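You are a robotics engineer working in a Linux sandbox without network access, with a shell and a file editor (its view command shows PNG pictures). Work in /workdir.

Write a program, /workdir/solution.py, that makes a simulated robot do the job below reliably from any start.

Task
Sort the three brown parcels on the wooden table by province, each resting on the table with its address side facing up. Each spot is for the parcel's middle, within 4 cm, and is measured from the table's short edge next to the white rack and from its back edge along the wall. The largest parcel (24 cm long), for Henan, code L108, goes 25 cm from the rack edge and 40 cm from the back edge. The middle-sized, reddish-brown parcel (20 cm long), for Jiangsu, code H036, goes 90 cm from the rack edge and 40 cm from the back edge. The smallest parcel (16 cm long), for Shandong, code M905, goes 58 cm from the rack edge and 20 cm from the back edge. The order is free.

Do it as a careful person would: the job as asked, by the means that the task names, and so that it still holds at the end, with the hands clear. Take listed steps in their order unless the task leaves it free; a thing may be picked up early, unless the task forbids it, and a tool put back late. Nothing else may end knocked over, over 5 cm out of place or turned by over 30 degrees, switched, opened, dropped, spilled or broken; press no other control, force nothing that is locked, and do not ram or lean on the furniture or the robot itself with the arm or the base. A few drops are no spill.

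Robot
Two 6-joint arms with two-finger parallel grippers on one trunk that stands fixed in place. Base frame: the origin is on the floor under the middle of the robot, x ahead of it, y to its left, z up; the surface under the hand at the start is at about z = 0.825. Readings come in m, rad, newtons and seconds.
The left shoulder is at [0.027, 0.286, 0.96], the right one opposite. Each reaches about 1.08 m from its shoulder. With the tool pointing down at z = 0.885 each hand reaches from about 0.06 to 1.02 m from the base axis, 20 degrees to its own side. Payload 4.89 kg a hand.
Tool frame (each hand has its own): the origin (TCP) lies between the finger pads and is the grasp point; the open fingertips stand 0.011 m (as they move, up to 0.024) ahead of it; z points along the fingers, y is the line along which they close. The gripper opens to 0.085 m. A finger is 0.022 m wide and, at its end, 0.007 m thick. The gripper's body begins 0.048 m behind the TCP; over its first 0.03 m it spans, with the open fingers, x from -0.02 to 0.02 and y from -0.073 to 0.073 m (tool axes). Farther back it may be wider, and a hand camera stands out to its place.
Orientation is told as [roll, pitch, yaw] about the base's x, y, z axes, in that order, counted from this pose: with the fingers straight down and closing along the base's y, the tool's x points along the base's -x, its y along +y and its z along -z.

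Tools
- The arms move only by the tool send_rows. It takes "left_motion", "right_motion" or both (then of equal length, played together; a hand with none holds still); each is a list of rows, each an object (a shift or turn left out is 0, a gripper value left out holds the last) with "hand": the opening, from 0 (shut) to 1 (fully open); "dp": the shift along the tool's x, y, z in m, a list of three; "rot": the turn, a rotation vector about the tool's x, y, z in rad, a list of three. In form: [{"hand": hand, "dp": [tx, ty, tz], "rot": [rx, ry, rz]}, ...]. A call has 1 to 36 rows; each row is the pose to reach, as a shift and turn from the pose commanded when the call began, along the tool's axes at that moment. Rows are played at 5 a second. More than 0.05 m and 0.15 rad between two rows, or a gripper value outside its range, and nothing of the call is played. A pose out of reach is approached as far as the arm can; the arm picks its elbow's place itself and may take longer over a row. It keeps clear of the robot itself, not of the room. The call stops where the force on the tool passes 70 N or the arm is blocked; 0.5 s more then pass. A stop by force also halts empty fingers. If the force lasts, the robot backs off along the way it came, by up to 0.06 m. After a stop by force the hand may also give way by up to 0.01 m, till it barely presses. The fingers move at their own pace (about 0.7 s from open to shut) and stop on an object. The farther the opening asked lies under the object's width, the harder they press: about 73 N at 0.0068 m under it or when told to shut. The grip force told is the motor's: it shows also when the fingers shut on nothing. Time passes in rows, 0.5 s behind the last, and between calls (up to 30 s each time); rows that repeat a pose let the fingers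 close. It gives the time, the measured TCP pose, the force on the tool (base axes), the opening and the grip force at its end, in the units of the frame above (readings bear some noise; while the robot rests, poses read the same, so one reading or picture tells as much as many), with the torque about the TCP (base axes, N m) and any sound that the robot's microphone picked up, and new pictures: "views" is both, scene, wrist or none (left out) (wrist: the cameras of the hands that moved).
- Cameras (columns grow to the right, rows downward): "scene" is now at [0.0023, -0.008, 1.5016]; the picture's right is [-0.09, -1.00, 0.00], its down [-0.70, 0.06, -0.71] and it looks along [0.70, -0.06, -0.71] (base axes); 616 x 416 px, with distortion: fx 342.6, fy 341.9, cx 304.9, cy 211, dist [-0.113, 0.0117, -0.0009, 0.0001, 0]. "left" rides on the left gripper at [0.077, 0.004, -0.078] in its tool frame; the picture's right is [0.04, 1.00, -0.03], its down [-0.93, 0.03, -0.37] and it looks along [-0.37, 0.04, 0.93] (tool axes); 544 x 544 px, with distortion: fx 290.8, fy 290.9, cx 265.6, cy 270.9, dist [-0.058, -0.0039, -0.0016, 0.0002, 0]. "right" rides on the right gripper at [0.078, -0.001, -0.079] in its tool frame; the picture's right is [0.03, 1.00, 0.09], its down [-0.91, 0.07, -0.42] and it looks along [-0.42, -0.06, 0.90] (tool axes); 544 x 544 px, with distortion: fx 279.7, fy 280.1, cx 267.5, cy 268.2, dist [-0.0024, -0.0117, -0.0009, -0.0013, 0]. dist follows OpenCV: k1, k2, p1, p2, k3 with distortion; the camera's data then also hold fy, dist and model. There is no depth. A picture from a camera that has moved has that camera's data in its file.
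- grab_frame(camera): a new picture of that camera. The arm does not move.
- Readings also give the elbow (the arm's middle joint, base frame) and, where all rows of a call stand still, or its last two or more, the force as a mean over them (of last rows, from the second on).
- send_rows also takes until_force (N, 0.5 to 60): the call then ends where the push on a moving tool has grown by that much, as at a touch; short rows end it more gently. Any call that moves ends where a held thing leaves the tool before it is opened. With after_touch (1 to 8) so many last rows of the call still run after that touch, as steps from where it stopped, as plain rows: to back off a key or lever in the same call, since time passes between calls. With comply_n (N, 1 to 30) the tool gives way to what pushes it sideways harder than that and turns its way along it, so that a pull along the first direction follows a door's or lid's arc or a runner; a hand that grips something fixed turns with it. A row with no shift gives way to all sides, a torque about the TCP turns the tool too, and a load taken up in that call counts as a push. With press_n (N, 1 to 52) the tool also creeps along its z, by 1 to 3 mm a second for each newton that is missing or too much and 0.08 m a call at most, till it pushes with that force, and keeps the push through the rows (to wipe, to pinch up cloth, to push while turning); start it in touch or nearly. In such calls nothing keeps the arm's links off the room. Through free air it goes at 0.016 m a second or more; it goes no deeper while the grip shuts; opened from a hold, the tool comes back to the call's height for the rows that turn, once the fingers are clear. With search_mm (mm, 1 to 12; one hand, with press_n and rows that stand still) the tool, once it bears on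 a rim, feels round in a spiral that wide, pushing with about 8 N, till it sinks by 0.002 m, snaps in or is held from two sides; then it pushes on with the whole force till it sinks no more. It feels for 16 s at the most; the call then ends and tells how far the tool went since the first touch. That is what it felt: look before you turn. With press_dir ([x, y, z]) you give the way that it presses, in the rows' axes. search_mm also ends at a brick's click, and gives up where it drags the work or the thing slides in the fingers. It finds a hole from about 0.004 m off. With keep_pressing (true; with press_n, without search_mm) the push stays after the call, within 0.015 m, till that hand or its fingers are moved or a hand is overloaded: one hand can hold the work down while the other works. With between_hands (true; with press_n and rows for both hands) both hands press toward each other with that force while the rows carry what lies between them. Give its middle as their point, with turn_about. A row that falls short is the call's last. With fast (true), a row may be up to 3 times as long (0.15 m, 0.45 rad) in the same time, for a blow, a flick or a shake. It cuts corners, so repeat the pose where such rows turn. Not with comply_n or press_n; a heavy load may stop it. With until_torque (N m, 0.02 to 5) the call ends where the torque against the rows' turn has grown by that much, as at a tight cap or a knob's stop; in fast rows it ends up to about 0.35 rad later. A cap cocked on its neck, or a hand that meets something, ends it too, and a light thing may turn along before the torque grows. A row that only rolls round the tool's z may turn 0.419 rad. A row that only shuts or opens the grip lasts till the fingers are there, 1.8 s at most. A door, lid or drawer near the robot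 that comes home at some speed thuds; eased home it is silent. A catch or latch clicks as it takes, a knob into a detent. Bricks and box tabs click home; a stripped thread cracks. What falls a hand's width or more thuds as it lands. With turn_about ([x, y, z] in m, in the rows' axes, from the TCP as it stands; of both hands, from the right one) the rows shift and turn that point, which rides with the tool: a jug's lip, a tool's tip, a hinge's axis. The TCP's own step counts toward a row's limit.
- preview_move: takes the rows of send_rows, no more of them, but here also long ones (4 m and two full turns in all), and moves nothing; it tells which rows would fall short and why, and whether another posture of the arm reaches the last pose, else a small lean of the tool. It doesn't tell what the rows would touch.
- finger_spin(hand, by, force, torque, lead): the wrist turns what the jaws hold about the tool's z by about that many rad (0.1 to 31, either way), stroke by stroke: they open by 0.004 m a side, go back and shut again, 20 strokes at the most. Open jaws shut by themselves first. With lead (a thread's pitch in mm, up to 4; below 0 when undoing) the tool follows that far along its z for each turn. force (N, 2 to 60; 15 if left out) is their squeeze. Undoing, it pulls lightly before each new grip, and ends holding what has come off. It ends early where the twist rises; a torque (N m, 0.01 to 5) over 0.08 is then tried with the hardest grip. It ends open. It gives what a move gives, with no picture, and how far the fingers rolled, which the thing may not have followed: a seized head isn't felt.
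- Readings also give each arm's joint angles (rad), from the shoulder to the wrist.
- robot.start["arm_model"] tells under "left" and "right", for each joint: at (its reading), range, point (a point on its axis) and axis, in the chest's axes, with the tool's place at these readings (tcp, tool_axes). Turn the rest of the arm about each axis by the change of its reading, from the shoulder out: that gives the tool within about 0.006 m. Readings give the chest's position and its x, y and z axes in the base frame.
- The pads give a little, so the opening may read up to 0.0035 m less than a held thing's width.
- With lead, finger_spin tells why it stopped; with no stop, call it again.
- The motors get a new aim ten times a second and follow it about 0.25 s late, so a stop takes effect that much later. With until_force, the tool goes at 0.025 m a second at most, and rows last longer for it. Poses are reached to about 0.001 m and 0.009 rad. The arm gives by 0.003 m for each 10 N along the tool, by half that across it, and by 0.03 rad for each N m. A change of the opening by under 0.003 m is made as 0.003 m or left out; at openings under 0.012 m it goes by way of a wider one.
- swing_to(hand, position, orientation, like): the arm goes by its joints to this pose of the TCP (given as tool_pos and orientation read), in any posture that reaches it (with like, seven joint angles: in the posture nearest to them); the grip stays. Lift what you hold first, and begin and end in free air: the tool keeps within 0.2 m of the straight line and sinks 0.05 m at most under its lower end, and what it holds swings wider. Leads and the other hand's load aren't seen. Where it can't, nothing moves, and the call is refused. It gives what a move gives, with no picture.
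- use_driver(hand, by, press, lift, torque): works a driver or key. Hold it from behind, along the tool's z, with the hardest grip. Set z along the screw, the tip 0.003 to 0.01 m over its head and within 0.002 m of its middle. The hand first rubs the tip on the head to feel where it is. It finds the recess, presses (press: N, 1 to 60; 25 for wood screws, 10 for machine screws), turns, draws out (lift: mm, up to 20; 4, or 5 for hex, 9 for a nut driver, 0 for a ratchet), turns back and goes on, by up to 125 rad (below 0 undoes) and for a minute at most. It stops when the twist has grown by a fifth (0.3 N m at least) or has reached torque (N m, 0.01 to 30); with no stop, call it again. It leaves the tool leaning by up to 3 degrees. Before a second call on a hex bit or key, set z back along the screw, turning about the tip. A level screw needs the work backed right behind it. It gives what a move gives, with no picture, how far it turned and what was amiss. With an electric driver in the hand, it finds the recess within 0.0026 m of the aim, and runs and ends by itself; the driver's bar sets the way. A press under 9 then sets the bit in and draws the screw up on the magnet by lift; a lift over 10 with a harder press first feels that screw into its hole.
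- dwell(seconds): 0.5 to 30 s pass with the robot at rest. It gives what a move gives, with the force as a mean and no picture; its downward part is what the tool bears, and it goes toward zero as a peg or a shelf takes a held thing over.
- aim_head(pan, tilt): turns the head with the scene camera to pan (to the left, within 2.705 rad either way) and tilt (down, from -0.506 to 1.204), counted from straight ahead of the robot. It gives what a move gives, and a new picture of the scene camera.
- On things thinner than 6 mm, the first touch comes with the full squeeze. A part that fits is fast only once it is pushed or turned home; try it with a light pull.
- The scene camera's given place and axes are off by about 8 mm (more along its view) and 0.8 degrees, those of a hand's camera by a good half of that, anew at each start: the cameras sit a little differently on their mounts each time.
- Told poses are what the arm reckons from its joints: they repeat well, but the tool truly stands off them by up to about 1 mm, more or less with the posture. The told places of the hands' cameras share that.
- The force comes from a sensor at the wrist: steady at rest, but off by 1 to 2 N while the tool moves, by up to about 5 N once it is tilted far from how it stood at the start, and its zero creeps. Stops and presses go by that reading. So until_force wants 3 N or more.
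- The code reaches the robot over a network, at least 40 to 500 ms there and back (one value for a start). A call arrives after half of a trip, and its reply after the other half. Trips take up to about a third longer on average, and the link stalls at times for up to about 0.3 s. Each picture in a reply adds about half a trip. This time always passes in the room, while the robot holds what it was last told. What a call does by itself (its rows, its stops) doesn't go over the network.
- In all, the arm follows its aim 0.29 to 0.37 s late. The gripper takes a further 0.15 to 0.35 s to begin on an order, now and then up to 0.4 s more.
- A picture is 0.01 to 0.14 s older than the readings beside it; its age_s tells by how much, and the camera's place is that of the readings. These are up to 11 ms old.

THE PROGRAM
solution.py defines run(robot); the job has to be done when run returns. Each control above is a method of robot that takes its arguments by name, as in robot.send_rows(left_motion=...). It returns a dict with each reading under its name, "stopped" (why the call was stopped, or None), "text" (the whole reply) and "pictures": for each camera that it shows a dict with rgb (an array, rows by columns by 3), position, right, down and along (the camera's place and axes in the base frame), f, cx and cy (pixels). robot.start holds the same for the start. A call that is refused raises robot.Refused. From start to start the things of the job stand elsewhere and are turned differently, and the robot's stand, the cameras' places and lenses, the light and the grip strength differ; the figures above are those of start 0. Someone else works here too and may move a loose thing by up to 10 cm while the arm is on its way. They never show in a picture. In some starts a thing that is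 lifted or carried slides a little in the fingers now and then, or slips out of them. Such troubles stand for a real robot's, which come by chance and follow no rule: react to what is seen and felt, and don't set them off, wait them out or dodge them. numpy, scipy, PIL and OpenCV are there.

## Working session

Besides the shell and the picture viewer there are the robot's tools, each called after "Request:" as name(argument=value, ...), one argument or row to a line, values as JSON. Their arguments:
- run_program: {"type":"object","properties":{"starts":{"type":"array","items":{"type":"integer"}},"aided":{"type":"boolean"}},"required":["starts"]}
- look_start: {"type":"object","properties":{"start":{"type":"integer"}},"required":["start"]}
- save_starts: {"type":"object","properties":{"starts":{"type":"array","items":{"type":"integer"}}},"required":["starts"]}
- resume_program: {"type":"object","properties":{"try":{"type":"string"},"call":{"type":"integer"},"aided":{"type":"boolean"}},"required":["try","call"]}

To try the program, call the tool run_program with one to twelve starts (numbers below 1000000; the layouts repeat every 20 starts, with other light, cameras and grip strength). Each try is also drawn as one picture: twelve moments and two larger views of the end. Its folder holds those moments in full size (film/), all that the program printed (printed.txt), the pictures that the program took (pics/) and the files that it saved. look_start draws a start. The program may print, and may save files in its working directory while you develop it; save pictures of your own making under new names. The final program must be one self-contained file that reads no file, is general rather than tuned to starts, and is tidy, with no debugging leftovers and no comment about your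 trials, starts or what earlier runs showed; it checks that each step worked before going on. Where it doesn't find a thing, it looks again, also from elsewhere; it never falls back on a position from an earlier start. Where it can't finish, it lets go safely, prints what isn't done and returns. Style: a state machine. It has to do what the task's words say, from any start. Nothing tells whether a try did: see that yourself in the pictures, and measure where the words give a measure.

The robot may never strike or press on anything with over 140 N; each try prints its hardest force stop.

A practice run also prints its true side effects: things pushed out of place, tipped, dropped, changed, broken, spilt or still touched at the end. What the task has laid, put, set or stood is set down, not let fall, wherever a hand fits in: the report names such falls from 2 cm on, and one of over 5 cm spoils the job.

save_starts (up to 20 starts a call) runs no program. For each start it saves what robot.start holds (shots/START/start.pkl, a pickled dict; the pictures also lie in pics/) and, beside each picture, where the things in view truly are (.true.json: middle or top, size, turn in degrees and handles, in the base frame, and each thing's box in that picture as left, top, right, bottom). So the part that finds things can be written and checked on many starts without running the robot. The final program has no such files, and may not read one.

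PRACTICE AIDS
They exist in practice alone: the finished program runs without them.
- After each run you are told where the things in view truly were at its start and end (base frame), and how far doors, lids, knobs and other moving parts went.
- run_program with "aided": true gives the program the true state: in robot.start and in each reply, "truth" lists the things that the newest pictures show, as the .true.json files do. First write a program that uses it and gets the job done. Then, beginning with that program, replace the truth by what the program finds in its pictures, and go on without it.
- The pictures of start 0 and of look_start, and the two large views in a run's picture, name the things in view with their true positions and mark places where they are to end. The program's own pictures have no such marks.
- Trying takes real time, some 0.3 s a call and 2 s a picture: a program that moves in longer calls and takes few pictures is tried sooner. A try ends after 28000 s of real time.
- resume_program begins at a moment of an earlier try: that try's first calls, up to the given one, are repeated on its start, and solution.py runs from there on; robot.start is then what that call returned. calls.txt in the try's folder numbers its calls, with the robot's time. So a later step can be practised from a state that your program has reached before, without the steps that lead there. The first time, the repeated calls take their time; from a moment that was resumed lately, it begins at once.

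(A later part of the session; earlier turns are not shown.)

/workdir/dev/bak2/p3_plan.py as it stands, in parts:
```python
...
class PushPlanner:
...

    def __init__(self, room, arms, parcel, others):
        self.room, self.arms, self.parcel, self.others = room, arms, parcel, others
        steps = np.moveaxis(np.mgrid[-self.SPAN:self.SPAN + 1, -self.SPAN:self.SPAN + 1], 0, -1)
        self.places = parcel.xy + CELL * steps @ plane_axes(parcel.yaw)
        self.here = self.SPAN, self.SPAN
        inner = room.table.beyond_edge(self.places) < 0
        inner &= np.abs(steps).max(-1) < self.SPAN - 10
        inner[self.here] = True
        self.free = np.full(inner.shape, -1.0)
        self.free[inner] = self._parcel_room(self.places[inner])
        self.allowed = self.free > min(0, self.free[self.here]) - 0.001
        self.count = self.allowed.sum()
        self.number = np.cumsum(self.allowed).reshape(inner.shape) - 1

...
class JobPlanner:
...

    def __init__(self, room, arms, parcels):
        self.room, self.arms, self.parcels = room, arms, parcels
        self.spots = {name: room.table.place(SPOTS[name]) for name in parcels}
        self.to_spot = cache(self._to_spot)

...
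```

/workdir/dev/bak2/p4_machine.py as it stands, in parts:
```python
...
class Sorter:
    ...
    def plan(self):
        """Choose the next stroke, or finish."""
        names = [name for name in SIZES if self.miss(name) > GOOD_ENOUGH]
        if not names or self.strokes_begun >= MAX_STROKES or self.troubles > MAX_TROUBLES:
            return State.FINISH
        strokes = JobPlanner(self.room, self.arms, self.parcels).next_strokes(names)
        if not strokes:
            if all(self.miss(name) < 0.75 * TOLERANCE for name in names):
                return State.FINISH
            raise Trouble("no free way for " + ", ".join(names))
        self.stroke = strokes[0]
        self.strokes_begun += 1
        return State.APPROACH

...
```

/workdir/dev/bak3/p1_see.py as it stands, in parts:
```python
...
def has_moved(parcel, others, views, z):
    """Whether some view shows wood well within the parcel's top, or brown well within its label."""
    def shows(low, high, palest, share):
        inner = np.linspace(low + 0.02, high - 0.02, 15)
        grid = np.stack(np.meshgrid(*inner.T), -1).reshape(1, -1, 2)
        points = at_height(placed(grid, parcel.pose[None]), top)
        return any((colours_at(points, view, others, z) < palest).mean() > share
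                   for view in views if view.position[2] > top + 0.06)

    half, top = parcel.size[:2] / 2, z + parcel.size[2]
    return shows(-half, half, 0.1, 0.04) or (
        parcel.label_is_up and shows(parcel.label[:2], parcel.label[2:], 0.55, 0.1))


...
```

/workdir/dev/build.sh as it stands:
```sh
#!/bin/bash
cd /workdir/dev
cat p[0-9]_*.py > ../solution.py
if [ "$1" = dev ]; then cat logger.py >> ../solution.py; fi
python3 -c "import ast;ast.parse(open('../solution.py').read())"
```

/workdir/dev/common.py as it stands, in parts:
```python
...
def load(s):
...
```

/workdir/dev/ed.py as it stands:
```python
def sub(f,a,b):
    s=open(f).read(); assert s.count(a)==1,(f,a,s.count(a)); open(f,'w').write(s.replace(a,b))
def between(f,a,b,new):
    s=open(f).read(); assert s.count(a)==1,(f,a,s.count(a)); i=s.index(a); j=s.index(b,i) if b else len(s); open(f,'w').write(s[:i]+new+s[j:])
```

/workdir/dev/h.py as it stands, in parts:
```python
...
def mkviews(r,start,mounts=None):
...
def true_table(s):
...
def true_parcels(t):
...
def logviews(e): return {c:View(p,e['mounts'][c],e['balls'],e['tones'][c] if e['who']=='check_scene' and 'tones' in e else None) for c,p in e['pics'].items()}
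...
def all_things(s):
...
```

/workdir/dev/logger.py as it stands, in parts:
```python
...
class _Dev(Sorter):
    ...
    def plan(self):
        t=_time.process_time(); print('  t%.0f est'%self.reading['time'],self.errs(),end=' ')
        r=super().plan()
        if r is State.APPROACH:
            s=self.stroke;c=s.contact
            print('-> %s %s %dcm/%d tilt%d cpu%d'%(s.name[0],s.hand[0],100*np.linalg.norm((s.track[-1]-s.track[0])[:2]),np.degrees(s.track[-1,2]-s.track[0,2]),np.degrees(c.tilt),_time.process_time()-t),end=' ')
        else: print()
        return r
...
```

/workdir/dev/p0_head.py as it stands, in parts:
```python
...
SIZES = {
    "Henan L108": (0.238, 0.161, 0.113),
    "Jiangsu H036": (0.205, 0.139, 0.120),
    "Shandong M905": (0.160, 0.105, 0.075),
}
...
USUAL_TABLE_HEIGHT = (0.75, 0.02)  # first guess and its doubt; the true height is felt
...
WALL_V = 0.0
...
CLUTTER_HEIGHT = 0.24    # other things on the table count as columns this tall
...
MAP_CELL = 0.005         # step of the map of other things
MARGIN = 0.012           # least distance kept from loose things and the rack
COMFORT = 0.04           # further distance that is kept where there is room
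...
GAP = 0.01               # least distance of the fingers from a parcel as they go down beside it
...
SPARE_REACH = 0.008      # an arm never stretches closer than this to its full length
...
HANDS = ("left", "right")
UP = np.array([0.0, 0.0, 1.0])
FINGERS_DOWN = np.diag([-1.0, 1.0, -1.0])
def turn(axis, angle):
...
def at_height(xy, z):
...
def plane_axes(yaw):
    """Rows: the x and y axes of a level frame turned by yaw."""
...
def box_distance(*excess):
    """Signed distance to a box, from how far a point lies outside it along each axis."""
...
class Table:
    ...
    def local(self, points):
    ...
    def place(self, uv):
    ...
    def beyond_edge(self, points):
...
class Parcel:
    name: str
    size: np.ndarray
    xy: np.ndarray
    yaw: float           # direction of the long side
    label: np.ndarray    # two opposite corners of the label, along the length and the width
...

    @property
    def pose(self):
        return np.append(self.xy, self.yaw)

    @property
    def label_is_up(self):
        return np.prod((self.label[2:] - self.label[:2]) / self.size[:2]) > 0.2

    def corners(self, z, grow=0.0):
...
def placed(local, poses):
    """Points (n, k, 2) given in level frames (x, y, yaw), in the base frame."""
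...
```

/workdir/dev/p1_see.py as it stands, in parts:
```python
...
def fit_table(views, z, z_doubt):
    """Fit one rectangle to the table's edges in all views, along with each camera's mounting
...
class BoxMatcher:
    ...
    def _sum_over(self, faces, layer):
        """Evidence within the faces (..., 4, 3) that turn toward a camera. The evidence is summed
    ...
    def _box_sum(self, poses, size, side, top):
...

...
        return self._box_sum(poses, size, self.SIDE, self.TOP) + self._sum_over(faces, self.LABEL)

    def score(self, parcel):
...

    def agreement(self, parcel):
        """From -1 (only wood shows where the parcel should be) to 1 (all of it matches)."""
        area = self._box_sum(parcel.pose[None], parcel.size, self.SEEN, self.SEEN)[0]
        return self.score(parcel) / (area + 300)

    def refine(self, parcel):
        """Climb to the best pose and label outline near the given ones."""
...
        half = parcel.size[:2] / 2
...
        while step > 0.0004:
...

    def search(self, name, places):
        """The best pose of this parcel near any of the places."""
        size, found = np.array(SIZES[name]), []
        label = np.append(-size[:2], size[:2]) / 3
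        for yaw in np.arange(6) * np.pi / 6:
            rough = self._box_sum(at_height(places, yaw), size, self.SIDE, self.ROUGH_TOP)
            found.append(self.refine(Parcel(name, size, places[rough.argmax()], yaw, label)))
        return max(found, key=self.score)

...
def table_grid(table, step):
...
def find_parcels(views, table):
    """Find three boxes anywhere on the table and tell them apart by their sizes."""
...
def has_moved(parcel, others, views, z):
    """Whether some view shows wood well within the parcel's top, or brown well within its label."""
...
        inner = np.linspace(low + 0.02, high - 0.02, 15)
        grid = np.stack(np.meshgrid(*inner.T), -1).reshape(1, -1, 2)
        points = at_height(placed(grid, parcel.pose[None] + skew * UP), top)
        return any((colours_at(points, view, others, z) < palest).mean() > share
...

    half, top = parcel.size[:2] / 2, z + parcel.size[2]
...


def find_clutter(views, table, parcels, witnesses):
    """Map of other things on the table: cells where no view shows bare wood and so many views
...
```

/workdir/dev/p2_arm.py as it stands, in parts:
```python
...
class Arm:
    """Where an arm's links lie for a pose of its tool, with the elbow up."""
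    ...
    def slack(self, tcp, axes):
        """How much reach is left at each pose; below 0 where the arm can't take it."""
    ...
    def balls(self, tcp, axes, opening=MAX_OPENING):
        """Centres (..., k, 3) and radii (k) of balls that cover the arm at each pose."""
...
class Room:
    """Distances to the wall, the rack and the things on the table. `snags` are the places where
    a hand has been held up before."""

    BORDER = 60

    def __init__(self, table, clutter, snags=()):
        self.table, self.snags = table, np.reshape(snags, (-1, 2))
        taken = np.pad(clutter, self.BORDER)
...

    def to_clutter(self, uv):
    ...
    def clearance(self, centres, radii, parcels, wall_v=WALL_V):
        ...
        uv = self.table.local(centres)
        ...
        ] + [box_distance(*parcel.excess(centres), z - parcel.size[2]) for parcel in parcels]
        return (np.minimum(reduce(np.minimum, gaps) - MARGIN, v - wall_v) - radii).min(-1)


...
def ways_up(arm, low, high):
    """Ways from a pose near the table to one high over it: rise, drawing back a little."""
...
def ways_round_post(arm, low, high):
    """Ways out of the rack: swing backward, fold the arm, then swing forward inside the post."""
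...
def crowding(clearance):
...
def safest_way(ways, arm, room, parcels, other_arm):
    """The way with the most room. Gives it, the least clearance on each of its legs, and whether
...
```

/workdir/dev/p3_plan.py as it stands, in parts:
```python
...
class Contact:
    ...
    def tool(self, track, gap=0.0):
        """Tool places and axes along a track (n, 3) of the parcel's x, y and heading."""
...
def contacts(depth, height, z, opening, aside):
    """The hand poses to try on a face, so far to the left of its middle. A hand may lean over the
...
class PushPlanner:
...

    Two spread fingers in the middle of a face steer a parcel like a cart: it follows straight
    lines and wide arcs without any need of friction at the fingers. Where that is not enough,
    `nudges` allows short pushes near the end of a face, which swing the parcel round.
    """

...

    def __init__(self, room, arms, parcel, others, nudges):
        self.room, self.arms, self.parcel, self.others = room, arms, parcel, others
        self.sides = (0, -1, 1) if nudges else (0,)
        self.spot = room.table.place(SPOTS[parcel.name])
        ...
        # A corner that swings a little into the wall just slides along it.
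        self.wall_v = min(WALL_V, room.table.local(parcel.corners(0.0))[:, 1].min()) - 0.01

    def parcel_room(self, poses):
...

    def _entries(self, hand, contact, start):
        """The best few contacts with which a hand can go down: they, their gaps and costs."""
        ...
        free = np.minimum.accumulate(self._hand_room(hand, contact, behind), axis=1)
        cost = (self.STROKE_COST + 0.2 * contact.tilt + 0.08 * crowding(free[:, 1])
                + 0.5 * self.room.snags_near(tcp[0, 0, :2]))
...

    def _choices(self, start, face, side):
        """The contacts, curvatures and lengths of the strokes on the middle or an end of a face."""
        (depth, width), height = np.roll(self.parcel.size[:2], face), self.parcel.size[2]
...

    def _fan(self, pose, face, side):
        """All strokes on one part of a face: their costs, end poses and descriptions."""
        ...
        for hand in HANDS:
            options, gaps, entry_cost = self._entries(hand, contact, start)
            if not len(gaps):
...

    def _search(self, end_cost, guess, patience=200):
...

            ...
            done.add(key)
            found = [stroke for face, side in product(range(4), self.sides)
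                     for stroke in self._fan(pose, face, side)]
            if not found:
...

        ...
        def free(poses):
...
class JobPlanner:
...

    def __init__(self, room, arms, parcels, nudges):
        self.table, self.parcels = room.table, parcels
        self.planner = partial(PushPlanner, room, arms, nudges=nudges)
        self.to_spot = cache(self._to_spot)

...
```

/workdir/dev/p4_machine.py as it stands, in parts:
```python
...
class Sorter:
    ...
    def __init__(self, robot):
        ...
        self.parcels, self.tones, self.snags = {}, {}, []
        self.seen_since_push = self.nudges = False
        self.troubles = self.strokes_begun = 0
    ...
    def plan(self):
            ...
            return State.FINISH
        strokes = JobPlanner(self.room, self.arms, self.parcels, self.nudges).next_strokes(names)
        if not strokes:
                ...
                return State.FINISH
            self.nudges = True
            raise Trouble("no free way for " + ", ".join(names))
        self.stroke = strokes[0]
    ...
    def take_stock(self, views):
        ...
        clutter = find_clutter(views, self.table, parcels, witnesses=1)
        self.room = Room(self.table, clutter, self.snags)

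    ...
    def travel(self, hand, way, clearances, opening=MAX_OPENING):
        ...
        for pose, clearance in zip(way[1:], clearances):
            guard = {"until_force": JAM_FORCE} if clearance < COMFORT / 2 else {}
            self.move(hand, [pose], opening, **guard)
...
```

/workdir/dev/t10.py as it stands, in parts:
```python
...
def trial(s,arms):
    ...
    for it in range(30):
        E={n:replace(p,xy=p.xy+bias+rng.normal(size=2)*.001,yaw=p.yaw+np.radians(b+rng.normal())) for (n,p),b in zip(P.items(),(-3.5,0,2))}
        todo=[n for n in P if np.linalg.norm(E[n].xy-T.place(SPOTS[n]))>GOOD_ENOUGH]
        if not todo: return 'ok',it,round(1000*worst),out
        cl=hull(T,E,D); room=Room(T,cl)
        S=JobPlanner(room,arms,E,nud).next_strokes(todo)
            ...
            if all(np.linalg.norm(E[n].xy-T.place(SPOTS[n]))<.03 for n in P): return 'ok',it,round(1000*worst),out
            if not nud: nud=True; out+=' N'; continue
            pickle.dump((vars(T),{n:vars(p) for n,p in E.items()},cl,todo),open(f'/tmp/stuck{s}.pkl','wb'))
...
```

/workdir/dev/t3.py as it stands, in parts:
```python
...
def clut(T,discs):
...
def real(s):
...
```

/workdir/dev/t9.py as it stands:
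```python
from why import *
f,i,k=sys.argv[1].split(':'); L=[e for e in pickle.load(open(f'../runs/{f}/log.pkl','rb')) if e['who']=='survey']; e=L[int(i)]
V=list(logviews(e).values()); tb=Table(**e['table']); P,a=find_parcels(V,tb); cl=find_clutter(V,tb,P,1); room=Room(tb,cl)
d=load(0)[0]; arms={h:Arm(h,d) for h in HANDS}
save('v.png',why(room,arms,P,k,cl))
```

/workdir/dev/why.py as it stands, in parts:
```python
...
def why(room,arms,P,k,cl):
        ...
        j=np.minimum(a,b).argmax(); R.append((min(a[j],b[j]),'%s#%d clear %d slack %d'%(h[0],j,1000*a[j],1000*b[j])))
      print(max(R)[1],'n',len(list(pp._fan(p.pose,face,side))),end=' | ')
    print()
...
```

View /workdir/dev/v.png

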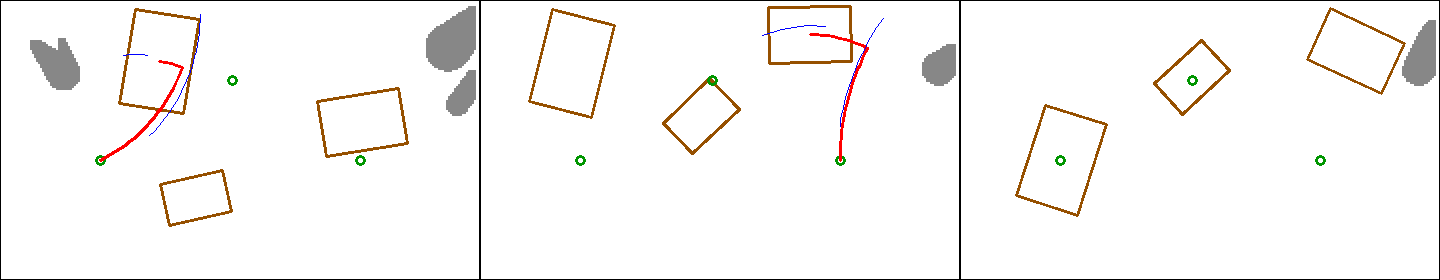

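```bash
cd /workdir/dev && export OMP_NUM_THREADS=1; mkdir -p bak3 && cp p[0-9]_*.py bak3/; cat > t4.py <<'EOF'
from h import *
# survey accuracy on logged looks: per run, per parcel: max place error, yaw error range, least agreement
for f in sys.argv[1:]:
  L=[e for e in pickle.load(open(f+'/log.pkl','rb')) if e['who']=='survey' and e['truth']][:9:2]; R={n:[] for n in SIZES}; t0=time.time()
  for e in L:
    V=logviews(e); tb=Table(**e['table'])
    P,a=find_parcels(list(V.values()),tb); TP=true_parcels(e['truth'])
    for n in TP: R[n].append((1000*np.linalg.norm(P[n].xy-TP[n].xy),(np.degrees(P[n].yaw-TP[n].yaw)+90)%180-90,a[n]))
  print(f.split('/')[-1].ljust(12),*['%s d%2d yaw %4.1f..%4.1f a%.2f |'%(n[0],r[:,0].max(),r[:,1].min(),r[:,1].max(),r[:,2].min()) for n,r in ((n,np.array(r)) for n,r in R.items())],round((time.time()-t0)/len(L),1),flush=True)
EOF
cat > e.py <<'EOF'
from ed import *
f='p0_head.py'
sub(f,'''    label: np.ndarray    # two opposite corners of the label, along the length and the width
''','''    label: np.ndarray    # two opposite corners of the label, along the length and the width
    skew: float = 0.0    # by which the label is stuck on askew
''')
f='p1_see.py'
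between(f,'    def _scores(','    def agreement','''    def _scores(self, fits, size):
        """Each fit is a row of pose, skew and label corners."""
        poses, labels = fits[:, :3], fits[:, [[6, 7], [4, 7], [4, 5], [6, 5]]]
        faces = at_height(placed(labels, poses + fits[:, 3:4] * UP), self.table.z + size[2])
        return self._box_sum(poses, size, self.SIDE, self.TOP) + self._sum_over(faces, self.LABEL)

    def score(self, parcel):
        return self._scores(np.r_[parcel.pose, parcel.skew, parcel.label][None], parcel.size)[0]

''')
between(f,'        moves = np.diag([1.0, 1, 10','    def search','''        moves = np.diag([1.0, 1, 10, 10, 1, 1, 1, 1])
        box_alone = np.hstack([plane_axes(parcel.yaw), np.zeros((2, 2)), -np.eye(2), -np.eye(2)])
        moves = np.vstack([moves, box_alone, moves[2] - moves[3]])
        moves = np.vstack([np.zeros(8), moves, -moves])
        half = parcel.size[:2] / 2
        x, step = np.r_[parcel.pose, parcel.skew, parcel.label], 0.008
        while step > 0.0004:
            fits = x + moves * step
            fits[:, 3:] = np.clip(fits[:, 3:], np.r_[-0.12, -half, 0, 0], np.r_[0.12, 0, 0, half])
            best = self._scores(fits, parcel.size).argmax()
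            x, step = fits[best], step if best else step / 2
        return replace(parcel, xy=x[:2], yaw=x[2], skew=x[3], label=x[4:])

''')
sub(f,'def shows(low, high, palest, share):','def shows(low, high, skew, palest, share):')
sub(f,'placed(grid, parcel.pose[None]), top)','placed(grid, parcel.pose[None] + skew * UP), top)')
sub(f,'''    return shows(-half, half, 0.1, 0.04) or (
        parcel.label_is_up and shows(parcel.label[:2], parcel.label[2:], 0.55, 0.1))''','''    return shows(-half, half, 0.0, palest=0.1, share=0.04) or parcel.label_is_up and shows(
        parcel.label[:2], parcel.label[2:], parcel.skew, palest=0.55, share=0.1)''')
EOF
python3 e.py; (python3 t4.py ../runs/019_* ../runs/011_start0 > a.txt &  python3 t4.py ../runs/013_* ../runs/018_* > b.txt; wait); cat a.txt b.txt
```

```text
019_start10  H d 9 yaw -1.0.. 0.1 a0.71 | J d 8 yaw -0.6.. 0.3 a0.78 | S d 9 yaw  0.8.. 0.9 a0.79 | 5.2
019_start14  H d 5 yaw -1.1.. 0.5 a0.65 | J d 5 yaw -0.9.. 0.4 a0.65 | S d 3 yaw -1.0.. 2.4 a0.76 | 5.1
019_start15  H d 4 yaw -1.2..-0.5 a0.80 | J d 2 yaw  0.0.. 1.1 a0.76 | S d 5 yaw  0.3.. 0.8 a0.77 | 5.0
019_start16  H d10 yaw -2.4..-1.3 a0.76 | J d 9 yaw -1.3.. 1.7 a0.70 | S d 9 yaw  0.9.. 1.3 a0.78 | 4.8
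019_start19  H d 2 yaw -1.7..-0.5 a0.82 | J d 2 yaw -2.2.. 2.4 a0.66 | S d 5 yaw  0.1.. 1.3 a0.84 | 5.0
019_start7   H d 2 yaw -1.9..-1.7 a0.74 | J d 5 yaw  0.1.. 1.1 a0.59 | S d 5 yaw -0.6.. 1.4 a0.77 | 5.2
019_start8   H d 2 yaw -1.6..-0.9 a0.90 | J d 4 yaw  0.4.. 1.6 a0.83 | S d 4 yaw -0.1.. 0.6 a0.83 | 5.0
019_start9   H d 5 yaw -2.4..-1.6 a0.78 | J d 5 yaw -0.5.. 0.4 a0.67 | S d 7 yaw -3.6..-1.7 a0.68 | 5.4
011_start0   H d 7 yaw -1.5..-0.9 a0.78 | J d 8 yaw  0.6.. 1.3 a0.65 | S d11 yaw  0.2.. 2.0 a0.69 | 5.5
013_start1   H d 1 yaw -1.2..-0.3 a0.80 | J d 3 yaw -1.6.. 1.3 a0.75 | S d 5 yaw  0.4.. 1.5 a0.76 | 5.3
013_start13  H d 5 yaw -3.2..-0.6 a0.60 | J d20 yaw -1.2.. 0.9 a0.35 | S d 4 yaw  0.0.. 0.6 a0.80 | 5.2
013_start2   H d 3 yaw -2.2..-1.2 a0.81 | J d 3 yaw -1.0.. 0.5 a0.63 | S d 4 yaw -0.5.. 0.7 a0.82 | 5.0
013_start3   H d 5 yaw -2.4..-1.0 a0.57 | J d 4 yaw -0.8.. 1.2 a0.69 | S d 4 yaw -0.0.. 0.6 a0.77 | 4.9
013_start4   H d 9 yaw -1.9..-0.8 a0.80 | J d 8 yaw -1.1.. 0.9 a0.82 | S d 7 yaw -0.8.. 0.4 a0.80 | 5.3
013_start5   H d 4 yaw -1.7..-0.9 a0.74 | J d 8 yaw -3.4..-0.2 a0.65 | S d 3 yaw -1.4.. 0.1 a0.70 | 5.0
018_start11  H d 4 yaw -1.0..-0.9 a0.81 | J d 3 yaw -1.5.. 0.5 a0.67 | S d 5 yaw -0.5.. 0.2 a0.72 | 5.4
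018_start12  H d 3 yaw -0.8..-0.0 a0.81 | J d 4 yaw -0.2.. 0.3 a0.76 | S d 7 yaw -0.8.. 1.4 a0.77 | 5.6
018_start13  H d 4 yaw -3.1..-0.8 a0.65 | J d 4 yaw -0.1.. 1.3 a0.45 | S d 4 yaw -0.0.. 0.6 a0.81 | 5.6
018_start5   H d 5 yaw -1.3.. 0.4 a0.74 | J d10 yaw -3.0.. 1.3 a0.69 | S d 4 yaw -2.1.. 0.6 a0.67 | 6.0
```

```bash
cd /workdir/dev && export OMP_NUM_THREADS=1; cat > e.py <<'EOF'
from ed import *
f='p2_arm.py'
sub(f,'''    a hand has been held up before."""''','''    a hand has been held up before. `leeway` is the part of the margin that may be given up."""''')
sub(f,'''    def __init__(self, table, clutter, snags=()):
        self.table, self.snags = table, np.reshape(snags, (-1, 2))''','''    def __init__(self, table, clutter, snags=(), leeway=0.0):
        self.table, self.snags, self.leeway = table, np.reshape(snags, (-1, 2)), leeway''')
sub(f,'''        return (np.minimum(reduce(np.minimum, gaps) - MARGIN, v - wall_v) - radii).min(-1)''','''        nearest = np.minimum(reduce(np.minimum, gaps) - MARGIN, v - wall_v)
        return (nearest - radii).min(-1) + self.leeway''')
f='p3_plan.py'
sub(f,'''Where that is not enough,
    `nudges` allows short pushes near the end of a face, which swing the parcel round.''','''Where room is so short
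    that leeway is granted, it may also be nudged near the end of a face, which swings it round.''')
sub(f,'parcel, others, nudges):','parcel, others):')
sub(f,'if nudges else','if room.leeway else')
sub(f,'''        self.wall_v = min(WALL_V, room.table.local(parcel.corners(0.0))[:, 1].min()) - 0.01
''','''        rearmost = room.table.local(parcel.corners(0.0))[:, 1].min()
        self.wall_v = min(WALL_V, rearmost) - 0.01 + room.leeway
''')
sub(f,'def __init__(self, room, arms, parcels, nudges):','def __init__(self, room, arms, parcels):')
sub(f,'partial(PushPlanner, room, arms, nudges=nudges)','partial(PushPlanner, room, arms)')
sub(f,'def _entries(self, hand, contact, start):','def _entries(self, hand, contact, start, caution):')
sub(f,'0.08 * crowding(free[:, 1])','caution * crowding(free[:, 1])')
sub(f,'def _fan(self, pose, face, side):','def _fan(self, pose, face, side, caution):')
sub(f,'self._entries(hand, contact, start)','self._entries(hand, contact, start, caution)')
sub(f,'''            found = [stroke for face, side in product(range(4), self.sides)
                     for stroke in self._fan(pose, face, side)]''','''            # Later strokes begin from a less certain pose, so they want more room.
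            found = [stroke for face, side in product(range(4), self.sides)
                     for stroke in self._fan(pose, face, side, caution=0.3 if strokes else 0.1)]''')
f='p4_machine.py'
sub(f,'self.parcels, self.nudges)','self.parcels)')
sub(f,'            self.nudges = True\n','            self.leeway = min(self.leeway + MARGIN / 3, MARGIN)\n')
sub(f,'self.seen_since_push = self.nudges = False','self.seen_since_push, self.leeway = False, 0.0')
sub(f,'Room(self.table, clutter, self.snags)','Room(self.table, clutter, self.snags, self.leeway)')
sub(f,'if clearance < COMFORT / 2 else {}','if clearance < COMFORT / 2 + self.leeway else {}')
sub('why.py','O,True)','O)'); sub('why.py','face,side))),','face,side,.1))),')
f='t10.py'
sub(f,'room=Room(T,cl)','room=Room(T,cl,(),nud)'); sub(f,'E,nud)','E)'); sub(f,'if not nud: nud=True;','if nud<.0119: nud+=.004;'); sub(f,'(-3.5,0,2)','(-1.5,0,.5)')
sub('t9.py','Room(tb,cl)','Room(tb,cl,(),float(sys.argv[2]))')
EOF
python3 e.py; python3 t9.py 018_start13:6:J 0.012; (python3 t10.py "list(range(13,400,40))+[1026]" > a.txt & python3 t10.py "list(range(33,400,40))+[106]" > b.txt; wait); cat a.txt b.txt
```

```text
uv [0.99953659 0.10714261] yaw 21.92109719392026 room [0.01440128]
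heading 22: l#14 clear 21 slack 76 n 6 | l#14 clear 6 slack 69 n 1 | l#4 clear 69 slack 92 n 1 | 
heading 112: l#26 clear 0 slack 20 n 148 | l#28 clear 1 slack 36 n 0 | l#22 clear -13 slack -7 n 0 | 
heading 202: l#25 clear -24 slack 20 n 0 | l#7 clear -13 slack 178 n 0 | l#27 clear -15 slack 91 n 0 | 
heading 292: l#0 clear 69 slack 89 n 4 | l#3 clear 69 slack 83 n 0 | l#2 clear 45 slack 69 n 1 | 
1.253658355155731 1
13 ok 6 20  J17/34 J28/-33 S2/0 S8/9 H13/11 H23/4 t10
53 ok 6 24  J16/31 H13/11 H22/6 J28/-27 S4/5 S8/-10 t8
93 ok 6 14  H13/11 H22/6 J17/33 J28/-28 S8/0 S4/0 t13
133 ok 5 142  H10/8 J24/-13 H22/3 S4/0 S8/-20 t2
173 ok 6 39  H10/8 H22/1 J14/28 J28/-27 S10/0 S6/-7 t13
213 ok 5 23  H16/-24 J16/31 J28/-24 S8/0 S4/-5 t7
253 ok 6 58  H19/0 J5/5 J17/17 J27/-17 S8/0 S5/-13 t10
293 ok 5 12  H20/4 J17/33 J29/-26 S8/0 S4/-5 t9
333 ok 7 23  H8/0 H16/-17 J5/0 J22/21 J28/-5 S8/0 S4/-11 t17
373 ok 7 24  J14/28 S9/-11 H11/9 H22/10 N Jn2/11 J27/-47 t10
1026 ok 6 106  H10/17 H2/4 H32/39 J9/17 S4/0 S29/40 t11
33 ok 7 13  H11/9 H22/-1 J17/34 S8/0 S4/0 N J28/-26 t13
73 ok 6 23  H11/9 H22/11 J15/31 J28/-23 S4/0 S8/-10 t13
113 ok 9 20  H17/-29 J15/31 S6/0 S5/-6 N Jn1/3 Jn5/22 J11/0 J21/35 t10
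153 ok 6 20  H13/11 H22/14 J1/1 J17/34 J28/-28 S4/5 t17
193 ok 5 193  H14/12 H23/13 J27/-40 S4/0 S7/0 t3
233 ok 5 28  H20/-31 J16/31 J28/-24 S8/0 S4/5 t7
273 ok 7 29  J16/31 J27/-34 S8/0 S4/0 N H27/-22 H12/-2 t11
313 ok 6 69  J15/30 H11/9 H22/10 J25/-47 S8/0 S4/-12 t8
353 ok 6 29  H17/14 H22/0 J16/31 J28/-36 S8/0 S4/0 t14
393 ok 6 15  J17/34 S6/17 H11/19 H22/-20 N J29/-29 t10
106 ok 8 64  H11/9 H20/30 S7/0 S15/-36 N Jn5/12 J5/0 J26/6 t5
```

```bash
cd /workdir/dev && export OMP_NUM_THREADS=1; ./build.sh dev; python3 - <<'EOF'
from h import *
LOG=pickle.load(open('../runs/018_start13/log.pkl','rb')); n='Jiangsu H036'; TT=true_table(13)
for i,e in enumerate(LOG[:18]):
    if e['stroke'] and e['stroke']['name']==n:
        T=true_parcels(e['truth']); p=Parcel(**e['parcels'][n]); tb=Table(**e['table'])
        if n in T: print(i,e['who'],'true',TT.local(T[n].xy).round(3),round(np.degrees(T[n].yaw-TT.yaw)),'minv',TT.local(T[n].corners(0))[:,1].min().round(3),'est',TT.local(p.xy).round(3),round(np.degrees(p.yaw-TT.yaw)), 'table err',TT.local(tb.place([1,0])).round(3))
e=[e for e in LOG if e['who']=='survey'][6]
V=list(logviews(e).values()); tb=Table(**e['table']); P,a=find_parcels(V,tb); cl=find_clutter(V,tb,P,1); room=Room(tb,cl)
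d=load(0)[0]; arm=Arm('left',d); p=P[n]; start=p.pose+[0,0,np.pi/2]
for op,aside in((.085,0),(.04,0),(.04,-.015),(.02,-.04),(.02,-.07)):
    c=contacts(.139,.12,tb.z,op,aside); tcp,ax=c.tool(start[None],GAP); C,R=arm.balls(tcp,ax,op); C=C[:,0]
    w=tb.local(C)[...,1]-R; k=box_distance(room.to_clutter(tb.local(C)),C[...,2]-tb.z-CLUTTER_HEIGHT)-R-MARGIN; s=arm.slack(tcp+c.rise[:,None,None]*UP,ax)[:,0]-SPARE_REACH
    print(op,aside,*['#%d wall %d(b%d) clut %d(b%d) sl %d |'%(j,1000*w[j].min(),w[j].argmin(),1000*k[j].min(),k[j].argmin(),1000*s[j]) for j in np.argsort(-np.minimum(np.minimum(w,k).min(1),s))[:3]])
EOF
```

```text
13 check_scene true [0.824 0.086] -1 minv 0.015 est [0.827 0.084] -1 table err [1.002 0.008]
14 check_scene true [0.824 0.086] -1 minv 0.015 est [0.827 0.084] -1 table err [1.002 0.008]
15 check_scene true [0.981 0.109] 20 minv 0.009 est [0.971 0.118] 28 table err [1.002 0.008]
16 survey true [0.996 0.115] 22 minv 0.012 est [0.984 0.125] 31 table err [1.002 0.008]
0.085 0 #22 wall -8(b12) clut -7(b16) sl -8 | #26 wall -10(b7) clut -11(b17) sl 20 | #25 wall -12(b7) clut -10(b17) sl 9 |
0.04 0 #27 wall -2(b7) clut 0(b18) sl 34 | #26 wall -3(b7) clut 6(b17) sl 25 | #25 wall -4(b7) clut 1(b17) sl 12 |
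0.04 -0.015 #26 wall 1(b7) clut 8(b13) sl 51 | #21 wall 0(b12) clut 10(b4) sl 1 | #28 wall 0(b7) clut -2(b17) sl 13 |
0.02 -0.04 #25 wall 12(b7) clut 2(b4) sl 45 | #29 wall 0(b10) clut 6(b17) sl -1 | #28 wall 11(b10) clut -2(b17) sl 24 |
0.02 -0.07 #29 wall 11(b10) clut -9(b17) sl 10 | #28 wall 23(b10) clut -10(b4) sl 35 | #23 wall 2(b12) clut -9(b4) sl -16 |
```

```bash
cd /workdir/dev && export OMP_NUM_THREADS=1; cat > e.py <<'EOF'
from ed import *
f='p3_plan.py'
sub(f,'(0, -1, 1) if room.leeway','(0, -0.5, 0.5, -1, 1) if room.leeway')
sub(f,'it may also be nudged near the end of a face, which swings it round.','it may also be nudged off the middle, which swings it round.')
sub(f,'''"""The contacts, curvatures and lengths of the strokes on the middle or an end of a face."""''','''"""Contacts, curvatures and lengths of strokes at a place on a face (side: -1 to 1)."""''')
sub('logger.py',"print('-> %s %s %dcm","print('-> %s %s'+('n' if c.opening<.03 else '')+' %dcm") if 0 else None
sub('logger.py',"s.name[0],s.hand[0],","s.name[0],s.hand[0]+' nudge'*bool(c.opening<.03),")
EOF
python3 e.py; python3 t9.py 018_start13:6:J 0.004 | tail -1; ./build.sh dev;  (nohup python3 t10.py "range(1001,1200,2)" > a.txt 2>&1 &)
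```

```text
1.9352100717517469 2
```

Request:
run_program(
  starts=[13,33,53,73],
  aided=true,
)

```text
start 13: the program ran to its end; ended at 272 s after 114 calls; force stops 0; side effects: none; picture: runs/020_start13/film.png
truly, at the start (base frame, m): parcel middle [0.85, -0.384, 0.819], turned 100.0 degrees; wooden table top [0.682, 0.001, 0.762], turned -94.0 degrees; parcel middle [0.963, 0.205, 0.823], turned -5.0 degrees; parcel middle [0.741, -0.052, 0.8], turned -48.0 degrees
truly, at the end (base frame, m): parcel middle [0.603, -0.336, 0.819], turned 117.0 degrees; wooden table top [0.682, 0.001, 0.762], turned -94.0 degrees; parcel middle [0.645, 0.298, 0.823], turned -23.0 degrees; parcel middle [0.829, -0.028, 0.8], turned -47.0 degrees
  t34 est H(1,-3,-2) J(0,3,0) S(-3,3,0) -> J l 16cm/31 tilt25 cpu5 APPROACH: Jiangsu H036 is not where it was expected
  t61 est H(0,-4,-2) J(3,1,-1) S(-3,2,0) -> H r 13cm/11 tilt11 cpu1 end H(-2,0,0) F2
  t101 est H(0,0,-2) J(2,1,0) S(-3,2,0) -> H r 23cm/10 tilt16 cpu0 end H(4,-8,0) F9
  t150 est H(0,-3,-1) J(0,2,-1) S(-3,2,0) -> J l 27cm/-16 tilt22 cpu0 end J(2,4,0) F2
  t200 est H(0,-3,-1) J(0,3,-1) S(-3,2,0) -> S l 8cm/0 tilt0 cpu0 end S(-1,3,0) F1
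  t237 est H(0,-3,-1) J(0,2,-1) S(-4,2,1) -> S l 4cm/0 tilt0 cpu0 end S(-2,-1,0) F0
  t271 est H(-1,-2,-1) J(-1,2,0) S(-3,1,0) 
Henan L108: address up, 0.9 cm from its spot
Jiangsu H036: address up, 0.4 cm from its spot
Shandong M905: address up, 0.4 cm from its spot

start 33: the program ran to its end; ended at 378 s after 133 calls; force stops 0; side effects: none; picture: runs/020_start33/film.png
truly, at the start (base frame, m): parcel middle [0.85, -0.384, 0.819], turned 100.0 degrees; wooden table top [0.682, 0.0, 0.762], turned -94.0 degrees; parcel middle [0.963, 0.205, 0.823], turned -5.0 degrees; parcel middle [0.741, -0.053, 0.8], turned -48.0 degrees
truly, at the end (base frame, m): parcel middle [0.611, -0.336, 0.819], turned 101.0 degrees; wooden table top [0.682, 0.0, 0.762], turned -94.0 degrees; parcel middle [0.654, 0.298, 0.823], turned 5.0 degrees; parcel middle [0.833, -0.028, 0.8], turned -54.0 degrees
  t47 est H(1,0,-2) J(8,7,2) S(-1,4,0) -> J l 15cm/30 tilt25 cpu6 end J(2,-3,5) F2
  t130 est H(1,0,-3) J(5,8,1) S(-2,4,0) -> H r 10cm/17 tilt11 cpu2 end H(-3,-2,1) F3
  t172 est H(2,0,-2) J(6,8,2) S(-1,4,0) -> S l 8cm/0 tilt0 cpu0 end S(-2,3,0) F1
  t216 est H(1,0,-2) J(6,8,1) S(-2,4,0) -> H r 22cm/-8 tilt16 cpu0 end H(1,-8,0) F7
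  t270 est H(-1,3,-1) J(5,7,1) S(-2,4,0) -> S l 4cm/-5 tilt0 cpu0 end S(0,0,0) F1
  t309 est H(-1,3,0) J(6,8,1) S(-2,3,0) PLAN: no free way for Jiangsu H036
  t322 est H(-1,0,-1) J(7,9,1) S(-1,3,0) -> J l 29cm/-19 tilt22 cpu0 end J(0,7,0) F7
  t376 est H(-1,0,-1) J(0,7,0) S(-1,3,0) 
Henan L108: address up, 0.9 cm from its spot
Jiangsu H036: address up, 0.1 cm from its spot
Shandong M905: address up, 0.3 cm from its spot

start 53: the program ran to its end; ended at 429 s after 163 calls; force stops 0; side effects: none; picture: runs/020_start53/film.png
truly, at the start (base frame, m): parcel middle [0.85, -0.384, 0.819], turned 100.0 degrees; wooden table top [0.682, 0.0, 0.762], turned -94.0 degrees; parcel middle [0.963, 0.205, 0.823], turned -5.0 degrees; parcel middle [0.741, -0.053, 0.8], turned -48.0 degrees; pen pot middle [0.9, 0.533, 0.811], turned -23.0 degrees
truly, at the end (base frame, m): parcel middle [0.605, -0.33, 0.819], turned 102.0 degrees; wooden table top [0.682, 0.0, 0.762], turned -94.0 degrees; parcel middle [0.652, 0.312, 0.823], turned 5.0 degrees; parcel middle [0.831, -0.025, 0.8], turned -40.0 degrees
truly, parts that move: wide carton left flap turns from 0 (shut) to 170 (open) degrees: 97 at the start, 97 to 97 on the way, 97 at the end
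  t47 est H(3,-1,-3) J(2,-5,0) S(0,-2,1) -> H r 11cm/19 tilt11 cpu8 end H(-1,-4,2) F3
  t95 est H(3,-4,-2) J(2,-5,0) S(0,-2,0) -> J l 1cm/1 tilt22 cpu7 end J(0,3,-2) F3
  t140 est H(3,-5,-2) J(2,-5,0) S(0,-2,1) -> J l 16cm/31 tilt25 cpu4 end J(-12,-12,7) F1
  t201 est H(2,-4,-2) J(1,-5,0) S(0,-2,1) -> J l 2cm/-2 tilt25 cpu0 end J(-3,-3,1) F2
  t243 est H(3,-5,-2) J(2,-5,0) S(0,-2,0) -> S l 8cm/0 tilt0 cpu0 end S(1,-2,0) F2
  t281 est H(2,-4,-2) J(1,-4,0) S(0,-3,1) -> H r 22cm/-9 tilt16 cpu0 end H(1,-11,0) F7
  t331 est H(4,1,-2) J(1,-4,0) S(0,-3,1) -> S l 3cm/4 tilt0 cpu0 end S(-2,-3,0) F1
  t365 est H(4,1,-1) J(1,-5,0) S(0,-4,0) PLAN: no free way for Jiangsu H036
  t377 est H(2,0,-2) J(1,-6,0) S(-2,-4,0) -> J l 29cm/-12 tilt22 cpu0 end J(0,-4,0) F5
  t428 est H(1,0,-1) J(2,-6,-1) S(-1,-4,0) 
Henan L108: address up, 1.1 cm from its spot
Jiangsu H036: address up, 0.2 cm from its spot
Shandong M905: address up, 0.3 cm from its spot

start 73: the program ran to its end; ended at 368 s after 143 calls; force stops 0; side effects: none; picture: runs/020_start73/film.png
truly, at the start (base frame, m): parcel middle [0.85, -0.384, 0.819], turned 100.0 degrees; wooden table top [0.682, 0.0, 0.762], turned -94.0 degrees; parcel middle [0.963, 0.205, 0.823], turned -5.0 degrees; parcel middle [0.741, -0.053, 0.8], turned -48.0 degrees
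truly, at the end (base frame, m): parcel middle [0.594, -0.338, 0.819], turned 107.0 degrees; wooden table top [0.682, 0.0, 0.762], turned -94.0 degrees; parcel middle [0.642, 0.305, 0.823], turned 7.0 degrees; parcel middle [0.822, -0.029, 0.8], turned -41.0 degrees
truly, parts that move: wide carton left flap turns from 0 (shut) to 170 (open) degrees: 97 at the start, 97 to 97 on the way, 97 at the end
  t38 est H(-5,-2,-2) J(-4,-2,0) S(-3,-1,2) -> H r 11cm/19 tilt11 cpu5 end H(-13,-9,4) F1
  t78 est H(-6,-4,-1) J(-1,-4,-4) S(-3,0,1) -> H r 23cm/-4 tilt16 cpu6 end H(3,-6,-1) F2
  t132 est H(-1,-3,-1) J(-5,-3,-2) S(-3,0,1) -> J l 1cm/2 tilt22 cpu3 end J(-6,3,-2) F1
  t175 est H(-1,-3,-1) J(-3,-1,-1) S(-3,-1,1) -> J l 17cm/34 tilt25 cpu2 end J(-14,-16,10) F1
  t248 est H(-1,-4,-1) J(-6,-3,-1) S(-3,0,1) -> J l 28cm/-14 tilt16 cpu0 end J(0,-1,-1) F1
  t298 est H(-2,-3,-1) J(-4,-3,0) S(-3,0,1) -> S l 7cm/0 tilt0 cpu0 end S(0,0,0) F1
  t334 est H(-2,-3,-1) J(-3,-3,1) S(-4,-2,0) -> S l 4cm/5 tilt0 cpu0 end S(-4,-4,0) F1
  t367 est H(-2,-3,-1) J(-4,-3,0) S(-4,-2,-1) 
Henan L108: address up, 0.7 cm from its spot
Jiangsu H036: address up, 0.5 cm from its spot
Shandong M905: address up, 0.4 cm from its spot
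```

```bash
cd /workdir/runs && awk '$2>265 && $2<290' 018_start13/calls.txt; cd ../dev; wc -l a.txt; awk '$2!="ok" || $3>10 || $4<8 || / N /' a.txt
```

```text
117 267.8 s send_rows
118 273.2 s send_rows
119 278.1 s send_rows
120 278.2 s grab_frame
121 278.5 s grab_frame
122 278.8 s grab_frame
123 286.3 s send_rows
124 288.2 s send_rows
125 288.4 s grab_frame
126 288.6 s grab_frame
127 288.9 s grab_frame
95 a.txt
1099 ok 7 59  H14/0 H8/7 J18/0 J10/-7 N Sn5/-25 S8/0 t4
```

Request:
resume_program(
  try="018_start13",
  call=119,
  aided=true,
)

```text
start 13: the program ran to its end; ended at 422 s after 58 calls; force stops 0; side effects: none; picture: runs/021_start13/film.png
truly, at the start (base frame, m): parcel middle [0.85, -0.384, 0.819], turned 100.0 degrees; wooden table top [0.682, 0.001, 0.762], turned -94.0 degrees; parcel middle [0.963, 0.205, 0.823], turned -5.0 degrees; parcel middle [0.741, -0.052, 0.8], turned -48.0 degrees
truly, at the end (base frame, m): parcel middle [0.609, -0.348, 0.819], turned 113.0 degrees; wooden table top [0.682, 0.001, 0.762], turned -94.0 degrees; parcel middle [0.647, 0.29, 0.823], turned 1.0 degrees; parcel middle [0.827, -0.031, 0.8], turned -62.0 degrees
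truly, parts that move: wide carton left flap turns from 0 (shut) to 170 (open) degrees: 97 at the start, 97 to 97 on the way, 97 at the end
  t306 est H(-3,0,-1) J(-2,3,1) S(-4,1,0) PLAN: no free way for Jiangsu H036
  t316 est H(-1,-3,-1) J(-1,3,0) S(-4,2,0) -> J l nudge 4cm/8 tilt31 cpu0 end J(0,2,0) F4
  t376 est H(-1,-4,-1) J(0,4,1) S(-4,1,0) -> J l 26cm/-26 tilt22 cpu0 end J(0,10,0) F2
  t421 est H(-2,-3,-1) J(-2,1,0) S(-4,2,0) 
Henan L108: address up, 0.4 cm from its spot
Jiangsu H036: address up, 1.0 cm from its spot
Shandong M905: address up, 0.4 cm from its spot
```

```bash
cd /workdir/dev && export OMP_NUM_THREADS=1; cp p[0-9]_*.py bak3/; cat > t5.py <<'EOF'
from t3 import *
for s in eval(sys.argv[1]):
  d,_=load(s); V=mkviews(d,d); f=fit_table(V,*USUAL_TABLE_HEIGHT); T,TP,D=real(s)
  if f is None: print(s,'NO TABLE'); continue
  tb=f[0]; room=Room(tb,tb.beyond_edge(table_grid(tb,MAP_CELL))<-0.07); troom=Room(T,clut(T,D))
  arms={h:Arm(h,d) for h in HANDS}; P={h:(np.array(d[h+'_tool_pos']),turn('xyz',d[h+'_orientation'])@FINGERS_DOWN) for h in HANDS}
  out='%d corner %s z %d'%(s,(1000*T.local(tb.corner)).astype(int),1000*(tb.z-T.z)); bad=np.abs(T.local(tb.corner)).max()>.03
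  for h,arm in arms.items():
    now=P[h]; high=at_height(tb.place(tb.size/2+[arm.side*.28,.12]),tb.z+.55),turn('y',-.18)@FINGERS_DOWN
    ways=[[now,high]]+ways_up(arm,now,high)
    if tb.local(now[0])[0]<.15: ways+=ways_round_post(arm,now,high)
    o=HANDS[h=='left']; c,r=arms[o].balls(P[o][0][None],P[o][1])
    w,cl,ok=safest_way(ways,arm,room,[],(c[0],r)); P[h]=high
    tc=safest_way([w],arm,troom,TP.values(),(c[0],r))[1]
    if tc.min()<.01 or not ok: bad=True; out+=' | %s uvz %s way%s %s %s true %s'%(h,np.r_[T.local(now[0]),now[0][2]-T.z].round(2),[i for i,x in enumerate(ways) if x is w],ok,int(cl.min()*1000),(tc*1000).astype(int))
  if bad: print(out,flush=True)
EOF
(python3 t5.py "list(range(20))+list(range(100,120))" > a.txt & python3 t5.py "range(120,160)" > b.txt; wait); cat a.txt b.txt; python3 - <<'EOF'
from h import *
from collections import Counter
print(Counter((x['name'],tuple(x['size']),x.get('tilt')) for s in list(range(20))+list(range(100,160)) for x in all_things(s)))
EOF
```

```text
0 corner [-10   6] z -14 | right uvz [-0.25  0.42  0.24] way[16] True -24 true [-17  11  14  58  58  59  58  57  57  57]
1 corner [-11 -30] z -14
6 corner [ -8 -31] z -4
17 corner [ -5 -16] z -8 | right uvz [-0.05  0.68  0.26] way[3] True 21 true [ 4 58]
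104 corner [ 0 18] z 6 | right uvz [-0.02  0.68  0.37] way[3] True -9 true [ 8 57]
111 corner [-4 -1] z -14 | right uvz [-0.01  0.61  0.25] way[3] True -32 true [-33  45]
117 NO TABLE
124 corner [4 0] z -1 | right uvz [-0.02  0.68  0.34] way[3] True 6 true [ 8 57]
125 corner [-6 -7] z -4 | right uvz [-0.03  0.65  0.28] way[3] True -13 true [-20  58]
144 corner [ -3 -22] z -4 | right uvz [-0.02  0.67  0.29] way[2] True 16 true [-3 36]
158 corner [10 31] z 14
Counter({('parcel', (0.161, 0.238, 0.113), 0): 80, ('parcel', (0.139, 0.205, 0.12), 0): 80, ('parcel', (0.105, 0.16, 0.075), 0): 80, ('wooden table', (1.18, 0.681), None): 78, ('roll of bin bags', (0.052, 0.052, 0.19), 0): 40, ('pen pot', (0.08, 0.08, 0.098), 0): 37, ('kitchen roll', (0.112, 0.112, 0.23), 0): 33})
```

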